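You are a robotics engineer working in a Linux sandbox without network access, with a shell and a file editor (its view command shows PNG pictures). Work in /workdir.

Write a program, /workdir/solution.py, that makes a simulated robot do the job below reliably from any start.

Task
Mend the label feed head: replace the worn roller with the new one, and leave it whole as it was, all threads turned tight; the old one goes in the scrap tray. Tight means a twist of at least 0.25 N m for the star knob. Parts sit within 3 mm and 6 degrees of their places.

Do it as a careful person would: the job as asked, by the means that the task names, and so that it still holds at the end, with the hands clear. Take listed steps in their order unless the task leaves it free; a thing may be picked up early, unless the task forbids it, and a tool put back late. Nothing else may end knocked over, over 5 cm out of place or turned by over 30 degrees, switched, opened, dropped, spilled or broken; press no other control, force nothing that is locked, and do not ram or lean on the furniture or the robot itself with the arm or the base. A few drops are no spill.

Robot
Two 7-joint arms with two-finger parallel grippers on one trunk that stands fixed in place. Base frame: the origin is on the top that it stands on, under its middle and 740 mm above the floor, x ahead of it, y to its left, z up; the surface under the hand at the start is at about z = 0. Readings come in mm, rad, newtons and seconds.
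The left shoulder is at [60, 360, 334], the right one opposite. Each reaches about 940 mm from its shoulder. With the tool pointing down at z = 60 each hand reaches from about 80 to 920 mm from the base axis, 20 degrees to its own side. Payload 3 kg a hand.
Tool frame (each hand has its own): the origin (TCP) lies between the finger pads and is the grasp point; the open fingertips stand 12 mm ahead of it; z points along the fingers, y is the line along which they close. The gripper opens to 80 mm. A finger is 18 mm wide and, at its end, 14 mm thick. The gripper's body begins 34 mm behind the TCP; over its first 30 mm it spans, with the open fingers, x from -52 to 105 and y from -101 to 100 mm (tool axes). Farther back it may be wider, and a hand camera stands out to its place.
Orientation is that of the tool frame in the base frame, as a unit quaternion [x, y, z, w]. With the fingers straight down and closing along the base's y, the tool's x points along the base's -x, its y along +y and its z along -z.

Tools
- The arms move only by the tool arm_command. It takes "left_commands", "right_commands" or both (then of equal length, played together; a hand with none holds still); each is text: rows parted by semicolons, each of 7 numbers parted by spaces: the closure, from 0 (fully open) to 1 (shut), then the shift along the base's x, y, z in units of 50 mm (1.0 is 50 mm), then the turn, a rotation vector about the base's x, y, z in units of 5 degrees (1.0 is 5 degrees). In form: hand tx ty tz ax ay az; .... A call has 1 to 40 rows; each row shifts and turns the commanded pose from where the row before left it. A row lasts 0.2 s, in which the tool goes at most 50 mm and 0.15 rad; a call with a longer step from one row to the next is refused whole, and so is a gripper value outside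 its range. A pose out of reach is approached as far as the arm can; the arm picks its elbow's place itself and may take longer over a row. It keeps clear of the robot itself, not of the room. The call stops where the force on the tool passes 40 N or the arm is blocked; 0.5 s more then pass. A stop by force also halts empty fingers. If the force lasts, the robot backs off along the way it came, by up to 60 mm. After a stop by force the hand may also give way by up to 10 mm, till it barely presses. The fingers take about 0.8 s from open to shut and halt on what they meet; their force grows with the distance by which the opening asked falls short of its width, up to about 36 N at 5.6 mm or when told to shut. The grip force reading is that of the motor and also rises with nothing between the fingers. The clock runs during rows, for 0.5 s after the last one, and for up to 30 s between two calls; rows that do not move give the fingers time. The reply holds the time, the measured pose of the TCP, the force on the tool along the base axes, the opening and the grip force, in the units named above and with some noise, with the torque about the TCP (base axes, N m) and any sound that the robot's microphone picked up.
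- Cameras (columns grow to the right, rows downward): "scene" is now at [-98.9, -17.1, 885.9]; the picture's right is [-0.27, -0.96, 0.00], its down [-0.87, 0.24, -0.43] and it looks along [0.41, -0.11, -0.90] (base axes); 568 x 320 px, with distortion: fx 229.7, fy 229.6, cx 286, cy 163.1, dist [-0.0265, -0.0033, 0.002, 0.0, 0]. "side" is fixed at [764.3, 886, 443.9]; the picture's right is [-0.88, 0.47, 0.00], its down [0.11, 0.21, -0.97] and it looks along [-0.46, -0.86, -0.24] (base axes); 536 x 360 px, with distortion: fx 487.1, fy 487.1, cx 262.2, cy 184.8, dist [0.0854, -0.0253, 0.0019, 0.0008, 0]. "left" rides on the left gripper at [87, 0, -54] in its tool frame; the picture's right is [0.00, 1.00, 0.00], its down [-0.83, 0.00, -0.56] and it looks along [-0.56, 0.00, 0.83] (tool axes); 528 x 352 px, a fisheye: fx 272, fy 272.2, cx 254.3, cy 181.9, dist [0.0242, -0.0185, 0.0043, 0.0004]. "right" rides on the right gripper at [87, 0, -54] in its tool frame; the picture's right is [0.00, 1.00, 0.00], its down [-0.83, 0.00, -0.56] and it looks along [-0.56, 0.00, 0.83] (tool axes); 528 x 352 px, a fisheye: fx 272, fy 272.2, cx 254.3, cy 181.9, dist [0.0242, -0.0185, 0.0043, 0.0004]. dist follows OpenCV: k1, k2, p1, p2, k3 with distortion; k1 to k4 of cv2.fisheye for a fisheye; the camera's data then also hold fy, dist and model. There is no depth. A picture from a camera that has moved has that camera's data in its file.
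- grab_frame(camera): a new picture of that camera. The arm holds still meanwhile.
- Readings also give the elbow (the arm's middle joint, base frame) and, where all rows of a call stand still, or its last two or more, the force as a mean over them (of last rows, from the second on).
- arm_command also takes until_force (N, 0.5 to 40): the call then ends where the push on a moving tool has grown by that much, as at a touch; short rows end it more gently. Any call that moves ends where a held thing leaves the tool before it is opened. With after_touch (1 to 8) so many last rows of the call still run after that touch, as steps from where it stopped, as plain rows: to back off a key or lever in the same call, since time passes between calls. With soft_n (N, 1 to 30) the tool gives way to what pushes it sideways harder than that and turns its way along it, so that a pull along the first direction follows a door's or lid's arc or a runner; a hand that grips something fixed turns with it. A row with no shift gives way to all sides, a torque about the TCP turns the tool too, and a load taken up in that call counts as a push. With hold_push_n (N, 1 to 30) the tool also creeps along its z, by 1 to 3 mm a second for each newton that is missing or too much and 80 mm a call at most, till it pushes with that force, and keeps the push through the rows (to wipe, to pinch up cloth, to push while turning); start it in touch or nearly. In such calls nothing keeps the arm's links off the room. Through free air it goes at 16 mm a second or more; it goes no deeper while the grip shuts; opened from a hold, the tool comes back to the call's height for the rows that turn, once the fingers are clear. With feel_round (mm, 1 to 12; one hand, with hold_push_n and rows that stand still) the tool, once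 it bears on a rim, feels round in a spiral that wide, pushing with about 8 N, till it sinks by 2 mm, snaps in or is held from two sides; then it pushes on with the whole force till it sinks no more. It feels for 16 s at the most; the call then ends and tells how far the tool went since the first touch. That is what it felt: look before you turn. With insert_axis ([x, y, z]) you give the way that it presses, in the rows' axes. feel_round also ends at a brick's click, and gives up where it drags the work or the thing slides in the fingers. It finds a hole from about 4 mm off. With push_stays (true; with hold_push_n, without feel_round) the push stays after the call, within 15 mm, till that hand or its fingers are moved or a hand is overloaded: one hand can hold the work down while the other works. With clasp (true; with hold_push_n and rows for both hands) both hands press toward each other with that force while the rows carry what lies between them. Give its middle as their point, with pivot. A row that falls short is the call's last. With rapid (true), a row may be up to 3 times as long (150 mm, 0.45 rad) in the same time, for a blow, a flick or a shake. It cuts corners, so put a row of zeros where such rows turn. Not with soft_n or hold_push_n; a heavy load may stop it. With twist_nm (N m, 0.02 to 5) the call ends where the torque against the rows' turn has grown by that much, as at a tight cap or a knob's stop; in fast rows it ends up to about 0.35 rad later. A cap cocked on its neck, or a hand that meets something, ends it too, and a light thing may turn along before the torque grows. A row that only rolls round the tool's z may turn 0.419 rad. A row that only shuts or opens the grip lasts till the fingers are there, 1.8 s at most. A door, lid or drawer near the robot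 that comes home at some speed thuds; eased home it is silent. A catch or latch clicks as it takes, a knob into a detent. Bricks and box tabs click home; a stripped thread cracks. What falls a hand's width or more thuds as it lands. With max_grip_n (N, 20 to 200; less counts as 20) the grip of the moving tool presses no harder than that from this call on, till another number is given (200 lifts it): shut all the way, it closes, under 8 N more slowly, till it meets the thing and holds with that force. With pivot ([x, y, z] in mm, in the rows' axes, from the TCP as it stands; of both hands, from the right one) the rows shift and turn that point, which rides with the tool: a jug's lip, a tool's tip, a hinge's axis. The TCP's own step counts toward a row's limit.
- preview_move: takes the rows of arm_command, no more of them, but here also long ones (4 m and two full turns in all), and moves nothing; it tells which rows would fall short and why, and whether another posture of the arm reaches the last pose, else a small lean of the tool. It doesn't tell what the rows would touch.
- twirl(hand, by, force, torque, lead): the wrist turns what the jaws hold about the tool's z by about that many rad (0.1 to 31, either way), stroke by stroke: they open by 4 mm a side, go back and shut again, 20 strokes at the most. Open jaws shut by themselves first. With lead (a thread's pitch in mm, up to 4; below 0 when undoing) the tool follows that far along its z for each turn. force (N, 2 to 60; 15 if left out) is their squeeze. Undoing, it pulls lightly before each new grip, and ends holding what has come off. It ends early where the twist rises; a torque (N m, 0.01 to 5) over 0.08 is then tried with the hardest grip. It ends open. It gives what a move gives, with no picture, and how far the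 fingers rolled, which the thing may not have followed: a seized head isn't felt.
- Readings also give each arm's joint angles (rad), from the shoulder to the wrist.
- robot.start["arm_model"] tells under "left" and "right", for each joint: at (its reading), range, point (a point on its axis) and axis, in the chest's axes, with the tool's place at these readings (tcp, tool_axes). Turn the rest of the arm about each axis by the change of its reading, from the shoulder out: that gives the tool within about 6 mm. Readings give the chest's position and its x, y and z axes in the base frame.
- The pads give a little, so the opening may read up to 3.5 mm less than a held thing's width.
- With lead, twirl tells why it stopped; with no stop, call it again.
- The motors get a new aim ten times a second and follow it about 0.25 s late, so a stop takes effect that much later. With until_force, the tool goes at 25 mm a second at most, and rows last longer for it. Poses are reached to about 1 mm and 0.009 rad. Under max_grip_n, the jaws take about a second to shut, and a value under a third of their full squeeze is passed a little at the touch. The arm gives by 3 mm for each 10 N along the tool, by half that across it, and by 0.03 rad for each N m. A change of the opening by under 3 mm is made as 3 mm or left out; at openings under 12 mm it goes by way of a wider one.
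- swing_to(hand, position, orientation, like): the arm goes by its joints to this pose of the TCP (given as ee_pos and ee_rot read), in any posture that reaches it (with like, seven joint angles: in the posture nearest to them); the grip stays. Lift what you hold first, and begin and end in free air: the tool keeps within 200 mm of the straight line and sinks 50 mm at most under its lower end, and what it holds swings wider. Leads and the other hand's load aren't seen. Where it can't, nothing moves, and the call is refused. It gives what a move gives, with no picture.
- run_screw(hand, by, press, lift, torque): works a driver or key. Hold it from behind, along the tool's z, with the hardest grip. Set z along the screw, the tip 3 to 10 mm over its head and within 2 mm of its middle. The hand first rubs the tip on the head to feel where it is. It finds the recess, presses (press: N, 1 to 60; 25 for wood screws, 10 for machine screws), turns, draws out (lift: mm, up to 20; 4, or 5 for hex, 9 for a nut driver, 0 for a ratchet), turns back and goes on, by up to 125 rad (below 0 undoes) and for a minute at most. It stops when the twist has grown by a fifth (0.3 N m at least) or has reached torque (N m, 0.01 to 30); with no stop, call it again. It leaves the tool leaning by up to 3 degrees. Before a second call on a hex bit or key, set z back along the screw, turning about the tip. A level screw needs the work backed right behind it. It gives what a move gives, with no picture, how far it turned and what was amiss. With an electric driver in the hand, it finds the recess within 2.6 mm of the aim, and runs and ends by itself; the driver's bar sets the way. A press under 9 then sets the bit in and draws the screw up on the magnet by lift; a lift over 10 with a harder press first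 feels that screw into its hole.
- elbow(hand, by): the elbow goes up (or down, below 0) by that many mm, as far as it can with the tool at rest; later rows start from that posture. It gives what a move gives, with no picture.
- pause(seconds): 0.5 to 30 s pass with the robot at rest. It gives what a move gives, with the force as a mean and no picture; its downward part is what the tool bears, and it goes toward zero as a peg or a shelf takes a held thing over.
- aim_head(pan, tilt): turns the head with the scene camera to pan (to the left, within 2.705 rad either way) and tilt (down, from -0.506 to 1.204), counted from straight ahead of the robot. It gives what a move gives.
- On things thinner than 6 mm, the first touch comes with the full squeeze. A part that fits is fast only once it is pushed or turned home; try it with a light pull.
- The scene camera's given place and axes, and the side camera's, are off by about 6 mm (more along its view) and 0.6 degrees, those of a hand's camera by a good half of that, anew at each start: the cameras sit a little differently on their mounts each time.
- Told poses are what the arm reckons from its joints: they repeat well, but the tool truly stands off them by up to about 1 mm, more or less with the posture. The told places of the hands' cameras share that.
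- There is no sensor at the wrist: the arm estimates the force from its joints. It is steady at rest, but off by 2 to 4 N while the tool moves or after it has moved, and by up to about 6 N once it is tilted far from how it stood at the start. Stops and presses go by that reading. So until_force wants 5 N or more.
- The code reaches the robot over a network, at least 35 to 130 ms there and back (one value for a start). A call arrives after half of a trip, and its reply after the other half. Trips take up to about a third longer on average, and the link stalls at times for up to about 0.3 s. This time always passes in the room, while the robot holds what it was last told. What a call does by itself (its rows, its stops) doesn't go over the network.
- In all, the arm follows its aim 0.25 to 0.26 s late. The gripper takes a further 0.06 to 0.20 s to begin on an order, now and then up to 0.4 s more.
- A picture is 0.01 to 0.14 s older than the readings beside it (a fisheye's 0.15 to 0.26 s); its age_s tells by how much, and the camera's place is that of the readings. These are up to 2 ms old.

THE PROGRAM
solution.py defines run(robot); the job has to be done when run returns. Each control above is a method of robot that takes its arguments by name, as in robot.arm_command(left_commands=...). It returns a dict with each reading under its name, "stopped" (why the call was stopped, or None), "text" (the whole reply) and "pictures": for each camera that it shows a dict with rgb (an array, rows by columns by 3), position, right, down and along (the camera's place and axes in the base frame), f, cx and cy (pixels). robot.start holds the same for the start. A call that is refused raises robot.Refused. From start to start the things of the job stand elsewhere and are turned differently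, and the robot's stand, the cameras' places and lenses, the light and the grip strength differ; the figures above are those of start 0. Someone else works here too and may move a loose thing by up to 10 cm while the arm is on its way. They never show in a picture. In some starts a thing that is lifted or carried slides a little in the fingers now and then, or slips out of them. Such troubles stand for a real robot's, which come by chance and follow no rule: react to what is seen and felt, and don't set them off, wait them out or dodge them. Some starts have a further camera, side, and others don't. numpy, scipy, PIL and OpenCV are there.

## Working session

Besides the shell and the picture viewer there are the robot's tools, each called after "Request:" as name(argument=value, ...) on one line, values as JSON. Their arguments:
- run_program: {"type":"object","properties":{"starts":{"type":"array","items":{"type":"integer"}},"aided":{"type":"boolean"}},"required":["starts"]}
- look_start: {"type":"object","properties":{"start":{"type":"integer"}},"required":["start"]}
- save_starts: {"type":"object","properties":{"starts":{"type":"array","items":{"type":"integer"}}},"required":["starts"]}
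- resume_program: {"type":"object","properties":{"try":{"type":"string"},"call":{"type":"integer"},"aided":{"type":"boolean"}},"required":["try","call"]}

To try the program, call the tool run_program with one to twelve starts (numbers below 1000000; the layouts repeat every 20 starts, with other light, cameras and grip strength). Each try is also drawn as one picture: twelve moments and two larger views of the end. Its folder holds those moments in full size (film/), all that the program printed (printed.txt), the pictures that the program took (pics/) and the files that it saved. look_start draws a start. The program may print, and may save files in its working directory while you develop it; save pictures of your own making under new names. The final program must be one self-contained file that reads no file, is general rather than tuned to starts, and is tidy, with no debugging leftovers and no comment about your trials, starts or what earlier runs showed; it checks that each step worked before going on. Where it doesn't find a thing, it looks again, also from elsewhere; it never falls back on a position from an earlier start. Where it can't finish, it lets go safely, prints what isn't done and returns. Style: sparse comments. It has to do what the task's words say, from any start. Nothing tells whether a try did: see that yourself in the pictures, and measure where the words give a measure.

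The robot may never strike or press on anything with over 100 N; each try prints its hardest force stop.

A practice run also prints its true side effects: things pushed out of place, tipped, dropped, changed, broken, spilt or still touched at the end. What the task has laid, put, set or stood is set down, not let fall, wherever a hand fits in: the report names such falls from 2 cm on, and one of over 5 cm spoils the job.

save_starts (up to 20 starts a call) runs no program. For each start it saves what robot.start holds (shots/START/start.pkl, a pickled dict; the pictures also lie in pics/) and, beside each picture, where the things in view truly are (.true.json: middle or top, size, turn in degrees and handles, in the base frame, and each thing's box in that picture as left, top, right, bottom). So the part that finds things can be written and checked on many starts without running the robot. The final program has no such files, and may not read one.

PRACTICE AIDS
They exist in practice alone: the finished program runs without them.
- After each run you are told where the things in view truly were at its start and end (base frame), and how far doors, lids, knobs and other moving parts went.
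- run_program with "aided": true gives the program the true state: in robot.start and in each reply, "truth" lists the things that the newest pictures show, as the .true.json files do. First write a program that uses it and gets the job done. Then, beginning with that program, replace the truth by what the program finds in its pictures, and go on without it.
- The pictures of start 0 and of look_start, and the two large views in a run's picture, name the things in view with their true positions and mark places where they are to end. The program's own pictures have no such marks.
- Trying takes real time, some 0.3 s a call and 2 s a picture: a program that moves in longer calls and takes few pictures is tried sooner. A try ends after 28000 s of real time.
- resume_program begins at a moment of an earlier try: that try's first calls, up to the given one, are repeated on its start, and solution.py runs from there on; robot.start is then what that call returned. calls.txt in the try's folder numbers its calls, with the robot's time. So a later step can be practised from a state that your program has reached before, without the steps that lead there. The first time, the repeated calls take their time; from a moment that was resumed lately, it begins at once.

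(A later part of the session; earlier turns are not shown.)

```bash
cd /workdir && ls && wc -l src/*.py && cat src/a_geometry.py src/b_vision.py src/c_parts.py
```

```text
build.py
debug_tail.py
lib0.py
lib1.py
mont.py
pics
rect.py
runs
shots
solution.py
src
start0
t1.py
t2.py
tmp
  124 src/a_geometry.py
  151 src/b_vision.py
   93 src/c_parts.py
  153 src/d_finding.py
  219 src/e_arm.py
  141 src/f_room.py
  220 src/g_handling.py
  285 src/h_job.py
 1386 total
"""Replaces the worn roller of the label feed head and puts the head together again."""
from itertools import combinations, islice, product

import cv2
import numpy as np
from scipy.spatial import cKDTree
from scipy.spatial.transform import Rotation

UP = np.array([0.0, 0.0, 1.0])


def frame(at=(0, 0, 0), yaw=0.0, rot=None):
    T = np.eye(4)
    T[:3, :3] = Rotation.from_euler('z', yaw, degrees=True).as_matrix() if rot is None else rot
    T[:3, 3] = at
    return T


def turn(degrees):
    return Rotation.from_rotvec(degrees, degrees=True).as_matrix()


def nudge(v):
    return frame(v[:3], rot=turn(v[3:6]))


def apply(T, P):
    return np.asarray(P, float) @ T[:3, :3].T + T[:3, 3]


def inverse(T):
    return frame(-T[:3, :3].T @ T[:3, 3], rot=T[:3, :3].T)


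def raised(T, by):
    return frame((0, 0, by)) @ T


def at_level(T, z):
    return raised(T, z - T[2, 3])


def apart(A, B):
    return np.linalg.norm(A[:2, 3] - B[:2, 3])


def heading(v):
    return np.degrees(np.arctan2(v[1], v[0]))


def lean(T):
    return np.degrees(np.arccos(np.clip(T[2, 2], -1, 1)))


def wrap(angle, period=360.0):
    return (angle + period / 2) % period - period / 2


def unit(v):
    return v / (np.linalg.norm(v, axis=-1, keepdims=True) + 1e-9)


def ring(radius, x=0.0, y=0.0, n=48):
    a = np.arange(n) * 2 * np.pi / n
    r = radius(a) if callable(radius) else radius
    return np.stack([x + r * np.cos(a), y + r * np.sin(a)], 1)


def polygon(corners, step=3.0):
    corners = np.array(corners, float)
    sides = zip(corners, np.roll(corners, -1, 0))
    return np.vstack([np.linspace(a, b, max(2, int(np.linalg.norm(b - a) / step)), endpoint=False) for a, b in sides])


def rectangle(x0, x1, y0, y1, step=3.0):
    return polygon([(x0, y0), (x1, y0), (x1, y1), (x0, y1)], step)


def at_height(xy, z):
    return np.column_stack([xy, np.full(len(xy), float(z))])


class Prism:
    """An outline drawn out from z0 to z1; with z0 == z1, a mark on an upward face."""

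    def __init__(self, outline, z0, z1, colour=None, at=None):
        self.outline, self.z0, self.z1, self.colour = outline, z0, z1, colour
        self.at = np.eye(4) if at is None else at
        ahead, behind = np.roll(outline, -1, 0) - outline, outline - np.roll(outline, 1, 0)
        self.tangent = unit(unit(ahead) + unit(behind))
        self.normal = self.tangent[:, ::-1] * (1, -1)
        self.smooth = np.sum(unit(ahead) * unit(behind), 1) > 0.8

    def placed(self, T):
        return Prism(self.outline, self.z0, self.z1, self.colour, T @ self.at)

    def levels(self, step=12.0):
        heights = np.linspace(self.z0, self.z1, 2 + int((self.z1 - self.z0) / step))
        return apply(self.at, np.array([at_height(self.outline, z) for z in heights]))

    def contour(self, eye):
        """Points of the silhouette seen from eye, with tangents and outward directions."""
        eye = apply(inverse(self.at), eye)
        normal, tangent = at_height(self.normal, 0), at_height(self.tangent, 0)
        facing = np.sum(self.normal * (eye[:2] - self.outline), 1)
        if self.z0 == self.z1:
            keep = self.smooth & (eye[2] > self.z1)
            parts = [(at_height(self.outline, self.z1)[keep], tangent[keep], normal[keep])]
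        else:
            parts = []
            for z, way, seen in ((self.z1, 1, eye[2] > self.z1), (self.z0, -1, eye[2] < self.z0)):
                keep = self.smooth & ((facing > 0) != seen)
                parts.append((at_height(self.outline, z)[keep], tangent[keep], normal[keep] + way * UP))
            heights = np.arange(self.z0 + 2, self.z1 - 1, 2.5)
            following = np.roll(facing, -1)
            for i in np.flatnonzero((facing * following < 0) & self.smooth & np.roll(self.smooth, -1)):
                share = facing[i] / (facing[i] - following[i])
                xy = self.outline[i] * (1 - share) + self.outline[(i + 1) % len(facing)] * share
                ones = np.ones((len(heights), 1))
                parts.append((np.column_stack([ones * xy, heights]), ones * UP, ones * normal[i]))
        P, T, N = (np.vstack(column) for column in zip(*parts))
        return apply(self.at, P), T @ self.at[:3, :3].T, N @ self.at[:3, :3].T


# Hue, its tolerance and the least saturation, in the plane of log(red/green) and log(green/blue).
HUES = {'red': (10, 14, 0.45), 'orange': (39, 16, 0.42), 'yellow': (77, 20, 0.5), 'blue': (-130, 35, 0.3)}


def camera_pose(picture):
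    axes = np.column_stack([picture['right'], picture['down'], picture['along']])
    return frame(picture['position'], rot=Rotation.from_matrix(axes).as_matrix())


class View:
    """A picture with the pose of its camera."""

    def __init__(self, picture, pose):
        self.pose = pose
        self.rgb = cv2.GaussianBlur(picture['rgb'].astype(np.float32), (0, 0), 0.6)
        self.focal = np.array([picture['f'], picture.get('fy', picture['f'])])
        self.centre = np.array([picture['cx'], picture['cy']])
        self.dist = np.array(picture.get('dist', np.zeros(5)), float)
        self.fisheye = picture.get('model') == 'fisheye'
        logs = np.log(self.rgb + 6)
        self.chroma = logs[..., :2] - logs[..., 1:]
        self.brightness = np.log(self.rgb.mean(2) + 6)
        self.hidden = np.zeros(self.rgb.shape[:2], np.uint8)
        self.tints = {}

    def project(self, Q):
        """Pixels of points given in the camera's axes."""
        k = self.dist
        if self.fisheye:
            r = np.hypot(Q[..., :1], Q[..., 1:2]) + 1e-9
            t = np.minimum(np.arctan2(r, Q[..., 2:]), 1.6)
            xy = Q[..., :2] / r * t * (1 + t**2 * (k[0] + t**2 * (k[1] + t**2 * (k[2] + t**2 * k[3]))))
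        else:
            xy = Q[..., :2] / np.maximum(Q[..., 2:], 1.0)
            r2 = np.minimum(np.sum(xy**2, -1, keepdims=True), 3.0)
            skew = 2 * xy * np.sum(xy * k[[3, 2]], -1, keepdims=True) + r2 * k[[3, 2]]
            xy = xy * (1 + r2 * (k[0] + r2 * (k[1] + r2 * k[4]))) + skew
        return xy * self.focal + self.centre

    def pixels(self, P):
        return self.project(apply(inverse(self.pose), P))

    def ray(self, pixel):
        K = np.array([[self.focal[0], 0, self.centre[0]], [0, self.focal[1], self.centre[1]], [0, 0, 1]])
        undistort = cv2.fisheye.undistortPoints if self.fisheye else cv2.undistortPoints
        return unit(self.pose[:3, :3] @ np.append(undistort(np.array([[pixel]], float), K, self.dist).ravel(), 1))

    def on_level(self, pixel, z):
        """Where the ray of a pixel meets the height z; None if it doesn't."""
        ray = self.ray(pixel)
        return self.pose[:3, 3] + ray * (z - self.pose[2, 3]) / ray[2] if ray[2] < -0.15 else None

    def tint(self, colour):
        """How much each pixel has of a colour."""
        if colour not in self.tints:
            if colour in HUES:
                hue, tolerance, least = HUES[colour]
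                off = np.abs(wrap(np.degrees(np.arctan2(self.chroma[..., 1], self.chroma[..., 0])) - hue))
                strength = np.linalg.norm(self.chroma, axis=2) / least
                tint = np.clip(2 * strength - 1.5, 0, 1) * np.clip(2.5 - 2 * off / tolerance, 0, 1)
            elif colour == 'warm':
                tint = 4 * self.chroma[..., 0]
            elif colour == 'grey':
                tint = -2 * np.linalg.norm(self.chroma, axis=2)
            else:
                tint = self.brightness * (2 if colour == 'light' else -2)
            self.tints[colour] = tint.astype(np.float32)
        return self.tints[colour]

    @staticmethod
    def sample(image, where, outside=0):
        where = where.astype(np.float32)
        return cv2.remap(image, where[..., 0], where[..., 1], cv2.INTER_LINEAR, borderValue=outside)

    def cover(self, shapes, T):
        """The pixels that a part at the pose T takes up."""
        mask = np.zeros_like(self.hidden)
        for shape in shapes:
            if shape.z1 > shape.z0:
                rings = np.round(16 * self.pixels(apply(T, shape.levels()))).astype(np.int32)
                for outline in rings:
                    cv2.fillPoly(mask, [outline], 1, shift=4)
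                for low, high in zip(rings, rings[1:]):
                    for side in np.stack([low, high, np.roll(high, 1, 0), np.roll(low, 1, 0)], 1):
                        cv2.fillConvexPoly(mask, side, 1, shift=4)
        return mask

    def edges(self, shape, T, reach):
        """Pairs points of a shape's outline (pose T in the camera's axes) with edges in the picture."""
        P, tangent, outward = shape.contour(inverse(T)[:3, 3])
        at = self.project(apply(T, P))
        across = unit(self.project(apply(T, P + 0.3 * tangent)) - at)[:, ::-1] * (1, -1)
        across *= np.sign(np.sum(across * (self.project(apply(T, P + 0.3 * outward)) - at), 1))[:, None]
        if not len(P):
            return P, at, across, np.zeros(0)
        steps = np.arange(-reach - 3, reach + 3.1, 0.5)
        where = at[:, None] + steps[:, None] * across[:, None]
        seen = self.sample(self.hidden, where[:, 4:-4], 1).max(1) == 0
        rgb, tint = self.sample(self.rgb, where), self.sample(self.tint(shape.colour), where)
        slope = np.linalg.norm(rgb[:, 7:-5] - rgb[:, 5:-7], axis=2)
        match = np.clip(tint[:, 2:-10] - tint[:, 10:-2], 0, 1)
        steps, rows = steps[6:-6], np.arange(len(P))
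        peak = (slope[:, 1:-1] >= slope[:, :-2]) & (slope[:, 1:-1] > slope[:, 2:])
        merit = (np.sqrt(slope) * match * np.exp(-0.5 * (steps / reach)**2))[:, 1:-1] * peak
        best = merit.argmax(1) + 1
        before, top, after = (slope[rows, best + i] for i in (-1, 0, 1))
        shift = steps[best] + np.clip(0.25 * (after - before) / np.maximum(2 * top - before - after, 1e-3), -0.5, 0.5)
        weight = np.clip(2 * match[rows, best] - 0.3, 0, 1) * np.clip(top / 6, 0, 1) * (merit.max(1) > 0)
        return P[seen], (at + shift[:, None] * across)[seen], across[seen], weight[seen]

    def hide(self, shapes, T):
        self.hidden |= cv2.dilate(self.cover(shapes, T), np.ones((5, 5), np.uint8))

    def mask(self, colour):
        if colour == 'dark':
            mask = (self.brightness < np.percentile(self.brightness, 70) - 0.75).astype(np.uint8)
            mask = cv2.morphologyEx(mask, cv2.MORPH_OPEN, np.ones((5, 5), np.uint8))
        else:
            mask = (self.tint(colour) > 0.5).astype(np.uint8)
        return cv2.morphologyEx(mask & (1 - self.hidden), cv2.MORPH_CLOSE, np.ones((3, 3), np.uint8))

    def blobs(self, colour, least=6):
        """Middles and areas of the patches of a colour."""
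        _, labels, stats, middles = cv2.connectedComponentsWithStats(self.mask(colour))
        return [(middles[i], labels == i) for i in np.argsort(-stats[:, 4]) if i and stats[i, 4] >= least]


def fit(terms, spread, reaches=(10, 6, 3, 2, 2)):
    """Adjusts the numbers v till outlines lie on edges; terms(v) lists (view, shape, pose in the camera's axes).

    Returns v, which is held near zero by spread, and the share of the outline that lies on edges.
    """
    spread = np.array(spread, float)
    v = np.zeros(len(spread))
    for reach in reaches:
        found = [view.edges(shape, T, reach) for view, shape, T in terms(v)]
        trust = np.concatenate([weight for *_, weight in found])

        def errors(v):
            return np.concatenate([np.sum((view.project(apply(T, P)) - at) * across, 1)
                                   for (view, _, T), (P, at, across, _) in zip(terms(v), found)])

        error = errors(v)
        J = np.column_stack([(errors(v + step) - error) / 0.01 for step in 0.01 * np.eye(len(v))])
        step = np.zeros(len(v))
        for scale in (1.0, 0.6, 0.4, 0.25):
            weight = trust / (1 + ((error + J @ step) / (scale * reach))**2)
            step = -np.linalg.solve(J.T @ (J * weight[:, None]) + np.diag(spread**-2),
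                                    J.T @ (weight * error) + v / spread**2)
        v = v + step
    return v, np.sum((np.abs(errors(v)) < 1.0) & (trust > 0.2)) / max(len(trust), 20)
class Part:
    """A loose part. Its shapes stand on z = 0 and repeat every period degrees about z; 0 means round.

    The fingers close along its y, with the tool's origin at the height grip; a slanting grip turns about core.
    """

    def __init__(self, name, colour, shapes, period, core=0, grip=0, width=0):
        self.name, self.colour, self.shapes, self.period = name, colour, shapes, period
        self.core, self.grip, self.width = core, grip, width
        self.points = np.vstack([shape.levels().reshape(-1, 3) for shape in shapes if shape.z1 > shape.z0])
        self.height = self.points[:, 2].max()
        self.middle = np.array([0, 0, self.height / 2])
        self.flip = frame(2 * self.middle, rot=turn((0, 180, 0)))
        self.pose, self.last_place = None, None
        self.seat, self.pin_top, self.seated = None, None, False

    def patch(self, view, T):
        """The pixels that show the part's own colour."""
        body = self.shapes[0]
        from_below = apply(inverse(T), view.pose[:3, 3])[2] < body.z0
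        in_front = [shape for shape in self.shapes if from_below and shape.z1 <= body.z0]
        return view.cover([body], T) & (1 - view.cover(in_front, T))

    def heights(self, T):
        return apply(T, self.points)[:, 2]

    def lies(self, T):
        """Whether a round part or a knob is on its side."""
        return self.period != 180 and 8 < lean(T) < 172

    def lose(self):
        if self.pose is not None:
            self.pose, self.last_place, self.seated = None, apply(self.pose, self.middle), False


def mark(outline, z, colour):
    return Prism(outline, z, z, colour)


def roller(name, colour, hub):
    ends = [mark(ring(9, n=32), 56, hub), mark(ring(4.3, n=24), 56, 'dark')]
    return Part(name, colour, [Prism(ring(20), 0.8, 55.2, colour), Prism(ring(9, n=8), 0, 56), *ends], 0, 44, 50, 39.4)


def knob(name):
    star = ring(lambda a: 16.75 + 1.85 * np.cos(6 * a), n=72)
    foot = mark(ring(9, n=32), 0, 'yellow').placed(frame(rot=turn((180, 0, 0))))
    return Part(name, 'orange', [Prism(star, 10.6, 22.6, 'warm'), Prism(ring(9, n=16), 0, 10.6), foot], 60, 16.6, 19.5, 31.4)


def collar():
    return Part('collar', 'yellow', [Prism(ring(12), 0, 12, 'yellow'), mark(ring(4.3, n=24), 12, 'dark')], 0, 6, 13.5, 21.6)


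def bridge():
    holes = [mark(ring(4.5, x, n=20), 8, 'dark') for x in (-POST, DRIVE, SHAFT, POST)]
    arrow = mark(polygon([(39.7, -2.8), (47.1, -14.4), (54.4, -2.8)], 1.5), 8, 'light')
    return Part('bridge', 'blue', [Prism(rectangle(-98, 98, -16, 16), 0, 8, 'blue'), arrow, *holes], 180, 4, 13, 31.6)


TRAY_FLOOR = 4.0


def tray():
    return Part('scrap tray', 'yellow', [Prism(rectangle(-75, 75, -60, 60), 0, 38, 'yellow')], 180)


# The feed head, in its own axes: x along the bridge, y toward its back.
POST, DRIVE, SHAFT = 78.0, -20.5, 16.5
PLATE_TOP, ROLLER_TOP, BRIDGE_SEAT, SHAFT_TOP, KNOB_SEAT, STUD_TOP = 29.0, 85.0, 98.0, 105.0, 106.0, 117.0
PITCH = 1.25
HEAD_SCREWS = [Prism(ring(3.7, x, y, 16), 26.5, 29, 'dark') for x in (-115, 115) for y in (-55, 55)]
HEAD_BASE = [Prism(rectangle(-132, 132, -63, 63, 8), 0, PLATE_TOP), Prism(rectangle(-152, 152, -11, 11, 8), 0, 10)]
HEAD_BODY = [Prism(rectangle(-112, -43, -58, -43, 8), 0, 80), Prism(ring(6, 59, 47, 8), 0, 90), Prism(ring(16, DRIVE, n=16), 0, 97),
             *(Prism(ring(4, x, n=8), 0, SHAFT_TOP) for x in (DRIVE, SHAFT)),
             *(Prism(ring(r, x, n=8), 0, top) for x in (-POST, POST) for r, top in ((8, BRIDGE_SEAT), (4, STUD_TOP)))]

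# The hand, in the tool's axes.
DOWN = frame(rot=np.diag([-1.0, 1.0, -1.0]))
MOUNT = frame((87, 0, -54), rot=turn((0, -34.22, 0)) @ turn((0, 0, 90)))


def fingers(opening):
    side = np.array([(0, 12), (0, -7), (8, -7), (17, -16), (17, -45), (30, -45), (30, -16), (15, -2), (14, 12)], float)
    return [Prism(polygon(side + (opening / 2, 0), 8), -9, 9, at=frame(rot=np.array([[0, 0, s], [s, 0, 0], [0, 1, 0]])))
            for s in (1, -1)]


def hand_boxes(opening):
    """The room that the hand takes up, as lowest and highest corners."""
    pad = opening / 2 + 14
    return [((-9, -pad, -7), (9, pad, 12)), ((-10, -pad - 16, -45), (10, pad + 16, -7)),
            ((-36, -102, -110), (36, 102, -34)), ((-52, -25, -110), (105, 25, -34)), ((-46, -46, -280), (46, 46, -110))]
```

```bash
cd /workdir && cat src/d_finding.py
```

```text
MOUNT_SPREAD = (3, 3, 3, 0.4, 0.4, 0.4)


def best(fits):
    return max(fits, key=lambda found: found[0], default=(0.0, None))


def settle(views, shapes, pose, middle, spread, reaches=(12, 7, 4, 2, 2)):
    """Fits shapes near a pose; spread tells how far they may shift and turn, about middle in the base's axes.

    Six more numbers in spread let the camera sit a little off; that correction is returned last.
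    """
    middle = frame(apply(pose, middle))
    after = inverse(middle) @ pose

    def placed(v):
        return middle @ nudge(v) @ after, nudge(v[6:]) if len(v) > 6 else np.eye(4)

    def terms(v):
        T, correction = placed(v)
        return [(view, shape, inverse(view.pose @ correction) @ T) for view in views for shape in shapes if shape.colour]

    v, share = fit(terms, spread, reaches)
    return share, *placed(v)


def settle_flat(view, part, pose, height_known):
    spread = (15, 15, 0.1 if height_known else 3, 0.01, 0.01, 15 if part.period or part.lies(pose) else 0.01)
    return best(settle([view], part.shapes, pose @ frame(yaw=yaw), part.middle, spread)[:2]
                for yaw in ((0, 20, -20) if part.period else (0,)))


def calibrate(views, shapes, pose):
    """Fits a pose on the bench, and the hand camera's place on its mount, to views from several sides."""
    return settle(views, shapes, pose, np.zeros(3), (10, 10, 0.01, 0.01, 0.01, 4, *MOUNT_SPREAD), (16, 10, 6, 3, 2, 2))


def patches(view, part, sizes=(0.3, 1.7)):
    """Poses at which the part, standing on the bench, would explain a patch of its colour."""
    found = []
    for pixel, mask in view.blobs(part.colour)[:12]:
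        at = view.on_level(pixel, 0.6 * part.height)
        if at is None:
            continue
        pose = frame((*at[:2], 0))
        if part.period == 180:
            pixels = np.argwhere(mask)[:, ::-1]
            spots = [view.on_level(p, part.height) for p in pixels[::1 + len(pixels) // 150]]
            spots = np.array([spot[:2] for spot in spots if spot is not None] + [at[:2]] * 2)
            pose = frame((*at[:2], 0), heading(np.linalg.eigh(np.cov(spots.T))[1][:, 1]))
        size = mask.sum() / max(view.cover(part.shapes, pose).sum(), 1)
        if sizes[0] < size < sizes[1]:
            found.append((abs(np.log(size)), pose))
    return [pose for _, pose in sorted(found, key=lambda item: item[0])]


def attitudes(part):
    """Evenly spread ways that a part may lie, about its middle."""
    most = {0: 90, 60: 180, 180: 45}[part.period]
    for tilt in np.arange(0, most + 1, 22.5):
        for axis in ring(tilt, n=max(1, round(16 * np.sin(np.radians(tilt))))):
            for spin in range(0, part.period or 1, 15):
                yield frame(rot=turn((*axis, 0))) @ frame(-part.middle, spin)


def triangulate(views, part, place):
    """The point near a place at which the most views show a patch of the part's colour, and those views."""
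    rays = [(view, view.ray(view.pixels(apply(pose, part.middle)))) for view in views
            for pose in patches(view, part, (0.15, 5))[:4]]
    found = []
    for group in (*combinations(rays, 2), *combinations(rays, 3)):
        seeing = [view for view, _ in group]
        if len(set(seeing)) == len(group):
            across = np.vstack([np.eye(3) - np.outer(ray, ray) for _, ray in group])
            eyes = np.concatenate([view.pose[:3, 3] - ray * (ray @ view.pose[:3, 3]) for view, ray in group])
            point = np.linalg.lstsq(across, eyes, rcond=None)[0]
            miss = np.linalg.norm(across @ point - eyes)
            if -15 < point[2] < 170:
                found.append((20 * len(group) - miss - 0.1 * np.linalg.norm(point - place), point, seeing))
    return best(found)[1:] if found else (None, [])


def locate(views, part, place, calibrated):
    """The pose of a part that lies any way up near a place, from views all round; None if it isn't there."""
    point, views = triangulate(views, part, place)
    if point is None:
        return None
    middle, size = frame(point), np.linalg.norm(part.points - part.middle, axis=1).max()
    masks = np.array([view.mask(part.colour) & view.cover([Prism(ring(size + 8), -size / 2, size / 2)], middle) for view in views])
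    shown = 1 - np.array([view.hidden for view in views])

    def overlap(T):
        covers = np.array([part.patch(view, T) for view in views]) & shown
        return np.count_nonzero(covers & masks) / max(np.count_nonzero(covers | masks), 1)

    guesses = sorted((middle @ T for T in attitudes(part)), key=overlap)[-5:]
    guesses += [T @ (frame(yaw=180) if part.period == 180 else part.flip) for T in guesses]
    spread = (15, 15, 15, 20, 20, 20) + (() if calibrated else MOUNT_SPREAD)
    fits = [settle(views, part.shapes, T, part.middle, spread, (max(size / 3, 12), 14, 8, 5, 3, 2, 2)) for T in guesses]
    merit, pose = best((share + 2 * overlap(T), T) for share, T, _ in fits)
    if merit < 1.6:
        return None
    if not part.period and lean(pose) > 90:
        pose = pose @ part.flip
    return frame(apply(pose, part.middle) - part.middle, heading(pose[:3, 0])) if lean(pose) < 3.5 else pose


def find_head(view):
    """The head's pose, but for half a turn: two orange patches with a blue bar between them."""
    spots = [view.on_level(pixel, 123) for pixel, _ in view.blobs('orange', 12)[:12]]
    spots = [spot for spot in spots if spot is not None]
    found = []
    for i, a in enumerate(spots):
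        for b in spots[:i]:
            pose = frame((*(a + b)[:2] / 2, 0), heading(b - a))
            bar = apply(pose, np.stack(np.meshgrid(np.arange(-50, 51, 5), (-8, 0, 8), KNOB_SEAT), -1))
            blue = view.sample(view.tint('blue'), view.pixels(bar[:, :, 0])).mean()
            found.append((blue - abs(np.linalg.norm(b - a) - 2 * POST) / 50, pose))
    merit, pose = best(found)
    return pose if merit > 0.2 else None


class Bench:
    """The bare stretches of the bench top and the leaflet that stands on it, as the scene camera shows them."""
    CELL = 5.0

    def __init__(self, view, head):
        self.cells = np.stack(np.meshgrid(np.arange(-100, 800, self.CELL), np.arange(-800, 800, self.CELL), 0.0,
                                          indexing='ij'), -1)[:, :, 0]
        pixels = view.pixels(self.cells)
        chroma = cv2.GaussianBlur(view.chroma, (0, 0), 1.0)
        around = np.linalg.norm(self.cells - head[:3, 3], axis=2) < 300
        off_colour = np.linalg.norm(chroma - np.median(view.sample(chroma, pixels)[around], 0), axis=2)
        steps = cv2.morphologyEx(view.brightness, cv2.MORPH_GRADIENT, np.ones((3, 3), np.uint8))
        usual = np.median(view.sample(steps, pixels)[around])
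        taken = ((off_colour > 0.06) | (steps > 0.06 + 1.5 * usual)).astype(np.uint8)
        taken = cv2.morphologyEx(taken, cv2.MORPH_CLOSE, np.ones((5, 5), np.uint8))
        self.room = self.CELL * cv2.distanceTransform(1 - view.sample(taken, pixels, 1), cv2.DIST_L2, 5)

        tall = self.cells[..., 0] > head[0, 3] + 100
        for z in np.arange(0, 200, 10):
            tall &= view.sample(taken, view.pixels(self.cells + z * UP)) > 0
        tall = cv2.morphologyEx(tall.astype(np.uint8), cv2.MORPH_OPEN, np.ones((3, 21), np.uint8))
        tall = cv2.dilate(tall, np.ones((1, 9), np.uint8))
        height = tall * np.minimum(30 + 2.6 * self.CELL * np.cumsum(tall, 0), 270)
        self.leaning = np.vstack([self.cells[::2, ::3][height[::2, ::3] > z] + z * UP for z in range(0, 270, 22)])

    def behind_leaflet(self, point):
        return all(np.linalg.norm(self.leaning[:, :2] - point[:2] + (x, 0), axis=1).min(initial=99) < 9 for x in (0, 20))

    def room_at(self, points):
        index = (points[..., :2] - self.cells[0, 0, :2]) / self.CELL
        return View.sample(self.room, index[..., ::-1])
```

```bash
cd /workdir && cat src/e_arm.py src/f_room.py
```

```text
class Mishap(Exception):
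    """A step went wrong and may be tried again."""


class Blocked(Mishap):
    """An arm could not get where it was to go."""


class Unfinished(Exception):
    """The job can't go on."""


def tool_pose(at, yaw, tilt=(0, 0)):
    return frame(at, rot=turn((*tilt, 0)) @ turn((0, 0, yaw))) @ DOWN


class Link:
    """The robot with its latest readings."""

    def __init__(self, robot):
        self.robot, self.reading = robot, robot.start

    def call(self, control, **arguments):
        self.reading = getattr(self.robot, control)(**arguments)
        return self.reading

    def picture(self, camera):
        return self.robot.grab_frame(camera=camera)['pictures'][camera]


class Arm:
    NEAR, FAR, TWIST, HIGH = 275, 770, 150, 420

    def __init__(self, link, hand):
        self.link, self.hand = link, hand
        self.side = 1 if hand == 'left' else -1
        self.shoulder = np.array(link.robot.start['arm_model'][hand]['point'][0][:2], float)
        self.mount, self.calibrated = MOUNT, False
        self.opening, self.parked = 80.0, False
        self.held, self.hold = None, None

    def read(self, name):
        return np.array(self.link.reading[f'{self.hand}_{name}'], float)

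    @property
    def pose(self):
        return frame(self.read('ee_pos'), rot=Rotation.from_quat(self.read('ee_rot')).as_matrix())

    @property
    def base(self):
        return frame((*self.shoulder, 0), -self.side * np.degrees(self.read('joint angles')[0]))

    def radius(self, T):
        return np.linalg.norm(T[:2, 3] - self.shoulder)

    def bearing(self, T):
        return heading(T[:2, 3] - self.shoulder)

    def strain(self, T):
        """How far a place is from the middle of the arm's range."""
        return abs(self.radius(T) - (self.NEAR + self.FAR) / 2)

    def easy_yaw(self, T):
        """The yaw at which the wrist is in the middle of its range."""
        return self.bearing(T) - 45 * self.side

    def polar(self, bearing, radius, z, twist=0):
        at = frame((*self.shoulder, z), bearing) @ frame((radius, 0, 0))
        return tool_pose(at[:3, 3], self.easy_yaw(at) + twist)

    def angles(self, T):
        R = (T @ DOWN)[:3, :3]
        x, y, z, w = Rotation.from_matrix(R).as_quat()
        yaw = self.easy_yaw(T) + wrap(np.degrees(2 * np.arctan2(z, w)) - self.easy_yaw(T))
        return np.array([yaw, *Rotation.from_matrix(R @ turn((0, 0, -yaw))).as_rotvec(degrees=True)[:2]])

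    def twist(self, T):
        return self.angles(T)[0] - self.easy_yaw(T)

    def likely(self, T):
        return self.NEAR <= self.radius(T) <= self.FAR and abs(self.twist(T)) <= self.TWIST

    def path(self, poses, step, degrees):
        """Poses in small steps from the present one through the given ones."""
        path = [self.pose]
        for goal in poses:
            a, b = (np.append(T[:3, 3], self.angles(T)) for T in (path[-1], goal))
            n = 1 + int(max(np.linalg.norm((b - a)[:3]) / step, np.linalg.norm((b - a)[3:]) / degrees))
            path += [tool_pose(p[:3], p[3], p[4:]) for p in np.linspace(a, b, n + 1)[1:]]
        return path

    def row(self, shift=(0, 0, 0), degrees=(0, 0, 0)):
        numbers = (1 - self.opening / 80, *np.divide(shift, 50), *np.divide(degrees, 5))
        return ' '.join(f'{number:.5f}' for number in numbers)

    def rows(self, poses, step=42, degrees=8):
        path = self.path(poses, step, degrees)
        return [self.row(b[:3, 3] - a[:3, 3], Rotation.from_matrix(b[:3, :3] @ a[:3, :3].T).as_rotvec(degrees=True))
                for a, b in zip(path, path[1:])]

    def preview(self, *poses):
        rows = self.rows(poses, 150, 40)[:40]
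        return self.link.robot.preview_move(**{f'{self.hand}_commands': ';'.join(rows)})['text']

    def send(self, rows, **limits):
        """Plays rows; tells whether one of the limits ended them."""
        for first in range(0, len(rows), 40):
            reply = self.link.call('arm_command', **{f'{self.hand}_commands': ';'.join(rows[first:first + 40])}, **limits)
            if reply['stopped'] and self.held:
                self.link.call('pause', seconds=0.5)
            self.check_hold()
            if reply['stopped'] and limits:
                return True
            if reply['stopped'] or 'out of reach' in reply['text']:
                raise Blocked(f"the {self.hand} arm was held up: {reply['stopped'] or 'out of reach'}")
        return False

    def empty(self, part):
        return self.read('gripper_width') < max(0.4 * part.width, 9)

    def check_hold(self):
        part = self.held
        if part:
            part.pose = self.pose @ self.hold
            if self.empty(part):
                self.held = None
                if apart(part.pose, part.seat) < 4 and part.pose[2, 3] < part.pin_top + 3:
                    part.pose, part.seated = part.seat, True
                else:
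                    part.lose()
                raise Mishap(f'the {part.name} slipped out of the fingers')

    def go(self, *poses, step=None, **limits):
        return self.send(self.rows(poses, step or (20 if self.held else 42)) + [self.row()] * 2, **limits)

    def swing(self, bearing, radius):
        """Swings round high above the bench, with the elbow upright."""
        start = self.bearing(self.pose)
        for on_way in np.linspace(start, bearing, 2 + int(abs(bearing - start) / 50))[1:]:
            goal = self.polar(on_way, radius, self.HIGH)
            posture = [-self.side * np.radians(on_way), 0, 0, 2, 0, 1.4, -np.pi / 4]
            self.link.call('swing_to', hand=self.hand, position=goal[:3, 3].tolist(), like=posture,
                           orientation=Rotation.from_matrix(goal[:3, :3]).as_quat().tolist())

    def align(self, goal, within=0.35):
        for _ in range(3):
            error = inverse(goal) @ self.pose
            turned = np.degrees(Rotation.from_matrix(error[:3, :3]).magnitude())
            if np.linalg.norm(error[:2, 3]) < within and abs(error[2, 3]) < 1 and turned < within:
                return
            self.go(goal, step=20)

    def lift(self, by, force):
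        """Moves straight up, or down below 0; tells whether it met that force."""
        n = 1 + int(by / 4 if by > 0 else -by / 2)
        return self.send([self.row((0, 0, by / n))] * n + [self.row()], until_force=force)

    def spin(self, degrees, rise=0.0, **limits):
        n = 1 + int(abs(degrees) / 22)
        return self.send([self.row((0, 0, rise / n), (0, 0, degrees / n))] * n + [self.row()], **limits)

    def open(self, opening):
        self.held, self.opening = None, min(opening, 80.0)
        self.send([self.row()] * 2)

    def shut(self, part):
        self.opening = 0.0
        self.send([self.row()] * 3)
        if self.empty(part):
            self.open(part.width + 20)
            self.go(raised(self.pose, 30))
            part.lose()
            raise Mishap(f'the fingers missed the {part.name}')
        if not part.period and part.pose[:3, 2] @ self.pose[:3, 2] > 0:
            part.pose = part.pose @ part.flip
        self.held, self.hold = part, inverse(self.pose) @ part.pose

    def view(self):
        picture = self.link.picture(self.hand)
        tool = frame(self.read('ee_pos'), rot=(camera_pose(picture) @ inverse(MOUNT))[:3, :3])
        view = View(picture, tool @ self.mount)
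        view.tool = tool
        view.hidden = view.cover(fingers(self.read('gripper_width') + (5 if self.held else 0)), tool)
        if not self.held:
            view.hidden = cv2.dilate(view.hidden, np.ones((3, 3) if self.calibrated else (15, 15), np.uint8))
        return view

    def measure_hold(self):
        """Finds how the held part lies between the fingers."""
        view, part = self.view(), self.held
        before = inverse(self.mount) @ DOWN
        after = DOWN @ self.hold
        spread = (4, 1, 4, 0.7, 6, 1.5 if part.period else 0.01)

        def attempt(x, z, pitch):
            start = nudge((x, 0, z, 0, pitch, 0)) @ after
            v, share = fit(lambda v: [(view, shape, before @ nudge(v) @ start) for shape in part.shapes if shape.colour], spread)
            return share, DOWN @ nudge(v) @ start

        share, hold = attempt(0, 0, 0)
        if share < 0.66:
            others = [attempt(x, z, pitch) for x in (-6, 0, 6) for z in (-7, -3, 2) for pitch in (-14, 0, 14)]
            share, hold = best([(share + 0.05, hold), *others])
        if share > 0.45:
            self.hold = hold
            part.pose = self.pose @ hold
        return share > 0.45

    def boxes(self, opening=None):
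        boxes = hand_boxes(opening or max(self.opening, self.read('gripper_width')))
        if self.held:
            points = apply(self.hold, self.held.points)
            boxes.append((points.min(0), points.max(0)))
        return np.array(boxes, float)

    def awkward(self):
        """Whether the held part lies too far off its usual place in the fingers."""
        off = DOWN @ self.hold @ frame(self.held.grip * UP)
        return lean(off) > 5 or np.linalg.norm(off[:3, 3]) > 7 or abs(self.read('gripper_width') - self.held.width) > 4.5
TRUNK = [Prism(ring(58, n=24), 0, 90), Prism(rectangle(-150, 74, -27, 27, 12), 90, 115),
         Prism(rectangle(-120, 25, -25, 25, 12), 115, 500)]
ARM_BASE = [Prism(ring(85, n=32), 0, 40), Prism(ring(68, n=32), 40, 140), Prism(ring(56, n=24), 140, 280),
            Prism(ring(50, n=32) * (1, 2.1), 290, 380)]


def gap(points, tool, boxes):
    """The least distance from points to boxes that ride with the tool; below 0 where a point is inside."""
    Q = apply(inverse(tool), points)
    Q = Q[(np.abs(Q[:, :2]) < 170).all(1)]
    outside = np.abs(Q[:, None] - boxes.mean(1)) - (boxes[:, 1] - boxes[:, 0]) / 2
    return (np.linalg.norm(np.maximum(outside, 0), axis=2) + np.minimum(outside.max(2), 0)).min(initial=60)


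def lowest(tool, boxes):
    """The height of the lowest corner of boxes that ride with the tool."""
    return tool[2, 3] + (boxes * tool[2, :3]).min(1).sum(1).min()


class Workplace:
    """What stands where, and how the arms get about among it."""

    def __init__(self, robot):
        self.link = Link(robot)
        self.arms = [Arm(self.link, hand) for hand in ('left', 'right')]
        self.knobs = [knob('first star knob'), knob('second star knob')]
        self.bridge, self.collar, self.tray = bridge(), collar(), tray()
        self.worn, self.new = roller('worn roller', 'dark', 'light'), roller('new roller', 'red', 'grey')
        self.parts = [*self.knobs, self.bridge, self.collar, self.tray, self.worn, self.new]
        self.head, self.bench, self.scene_error = None, None, np.zeros(3)
        self.bumps = []

    def other(self, arm):
        return self.arms[arm is self.arms[0]]

    def obstacles(self, arm, but=None):
        shapes = TRUNK + [shape.placed(self.other(arm).base) for shape in ARM_BASE]
        if self.head is not None:
            shapes += [shape.placed(self.head) for shape in HEAD_BASE + HEAD_BODY]
        points = [shape.levels().reshape(-1, 3) for shape in shapes]
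        points += [apply(p.pose, p.points) for p in self.parts if p.pose is not None and p not in (but, arm.held)]
        return np.vstack(points + self.bumps + ([self.bench.leaning] if self.bench else []))

    def routes(self, arm, goal):
        """Ways to the goal, the low and straight ones first."""
        start = arm.pose
        line = goal[:3, 3] - start[:3, 3]
        angles = (arm.angles(start) + arm.angles(goal)) / 2
        low = max(start[2, 3], goal[2, 3])
        for z in [low] + [z for z in (130, 155, 180, 205, 260, 340, 400) if z > low + 8]:
            for aside in (0, 60, -60, 140, -140):
                at = start[:3, 3] + line / 2 + aside * unit(np.cross(UP, line))
                middle = at_level(tool_pose(at, angles[0], angles[1:]), z)
                yield [at_level(start, z), middle, at_level(goal, z), goal]
                if z > goal[2, 3] + 20:
                    yield [at_level(start, z), middle, goal]
                if z > start[2, 3] + 20:
                    yield [raised(start, 10), middle, at_level(goal, z), goal]

    def route(self, arm, goal, *onward):
        """A clear way that the arm can go to the goal, and on from there."""
        points, boxes = self.obstacles(arm), arm.boxes()
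        ends = [(T[:3, 3], gap(points, T, boxes) - 2) for T in (arm.pose, goal)]
        inner = min(Arm.NEAR, arm.radius(arm.pose) - 5, arm.radius(goal) - 5)

        def clear(T, room):
            room = min(room, *(least + 0.01 * room * np.linalg.norm(T[:3, 3] - end) for end, least in ends))
            return arm.radius(T) > inner and gap(points, T, boxes) >= room

        ways = (way for room in (15, 4) for way in self.routes(arm, goal) if all(clear(T, room) for T in arm.path(way, 20, 15)))
        for way in islice(ways, 8):
            verdict = arm.preview(*way, *onward)
            if 'fall short' not in verdict:
                return way
            if 'no clear posture' in verdict:
                break
        return None

    def travel(self, arm, choices):
        """Goes to the first pose of the first choice whose poses can all be reached, and returns that choice."""
        for choice in choices:
            if arm.parked:
                self.park(self.other(arm))
                arm.parked = False
                arm.swing(np.clip(arm.bearing(choice[0]), -55, 55), 430)
            way = self.route(arm, *choice)
            if way:
                arm.go(*way)
                return choice
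        raise Blocked(f'the {arm.hand} arm finds no clear way')

    def ranked(self, arm, tools, opening, but=None, count=5, room=-5):
        """The most comfortable of some tool poses."""
        points, boxes = self.obstacles(arm, but), np.array(hand_boxes(opening), float)
        rated = [(gap(points, T, boxes), T) for T in tools if arm.likely(T) and lowest(T, boxes) > -0.5]
        rated.sort(key=lambda item: 0.04 * abs(arm.twist(item[1])) - min(item[0], 25))
        return [T for clearance, T in rated if clearance > room][:count]

    def bump(self, points):
        """Notes that something was felt at these points."""
        self.bumps += [point + at_height(ring(8, n=8), 0) for point in points]

    def park(self, arm):
        """Points the arm out to its side, where it leaves the most room for the other one."""
        if not arm.parked:
            bearings = (np.clip(arm.side * arm.bearing(arm.pose), -20, 60), 20, 45)
            try:
                self.travel(arm, [[arm.polar(arm.side * bearing, 430, Arm.HIGH)] for bearing in bearings])
            except Blocked:
                arm.go(at_level(arm.pose, min(arm.pose[2, 3] + 80, Arm.HIGH)), until_force=15)
                raise
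            arm.swing(90 * arm.side, 490)
            arm.parked = True

    def overview(self, pan=0.0):
        for arm in self.arms:
            self.park(arm)
        self.link.call('aim_head', pan=pan, tilt=1.1)
        picture = self.link.picture('scene')
        return View(picture, frame(self.scene_error) @ camera_pose(picture))

    def free_spots(self, part, arms):
        """Poses on the bare bench for a part, within reach of the arms; roomy ones near the head come first."""
        cells = self.bench.cells[::4, ::4].reshape(-1, 3)
        cells = cells[cells[:, 0] > 110]
        for arm in arms:
            cells = cells[np.abs(np.linalg.norm(cells[:, :2] - arm.shoulder, axis=1) - 500) < 190]
        others = np.vstack([apply(p.pose, p.points) for p in self.parts if p.pose is not None and p is not part])
        others = cKDTree(np.vstack([others, self.bench.leaning])[:, :2])
        cramped = np.maximum(230 - np.linalg.norm(cells, axis=1), 0)
        for arm in self.arms:
            cramped += np.maximum(310 - np.linalg.norm(cells[:, :2] - arm.shoulder, axis=1), 0)
        long = part.period == 180
        axis = np.outer(np.linspace(-85, 85, 7) if long else [0], (1, 0, 0))
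        spots = []
        for yaw in heading(self.head[:3, 0]) + np.array((0, -30, 30) if long else (0,)):
            line = cells[:, None] + apply(frame(yaw=yaw), axis)
            room = np.minimum(self.bench.room_at(line), others.query(line[..., :2])[0] - 10).min(1)
            cost = np.linalg.norm(cells - self.head[:3, 3], axis=1) + 4 * cramped - 4 * np.minimum(room, 75)
            spots += [(cost[i], frame(cells[i], yaw)) for i in np.flatnonzero(room > 45)]
        return [pose for _, pose in sorted(spots, key=lambda item: item[0])]
```

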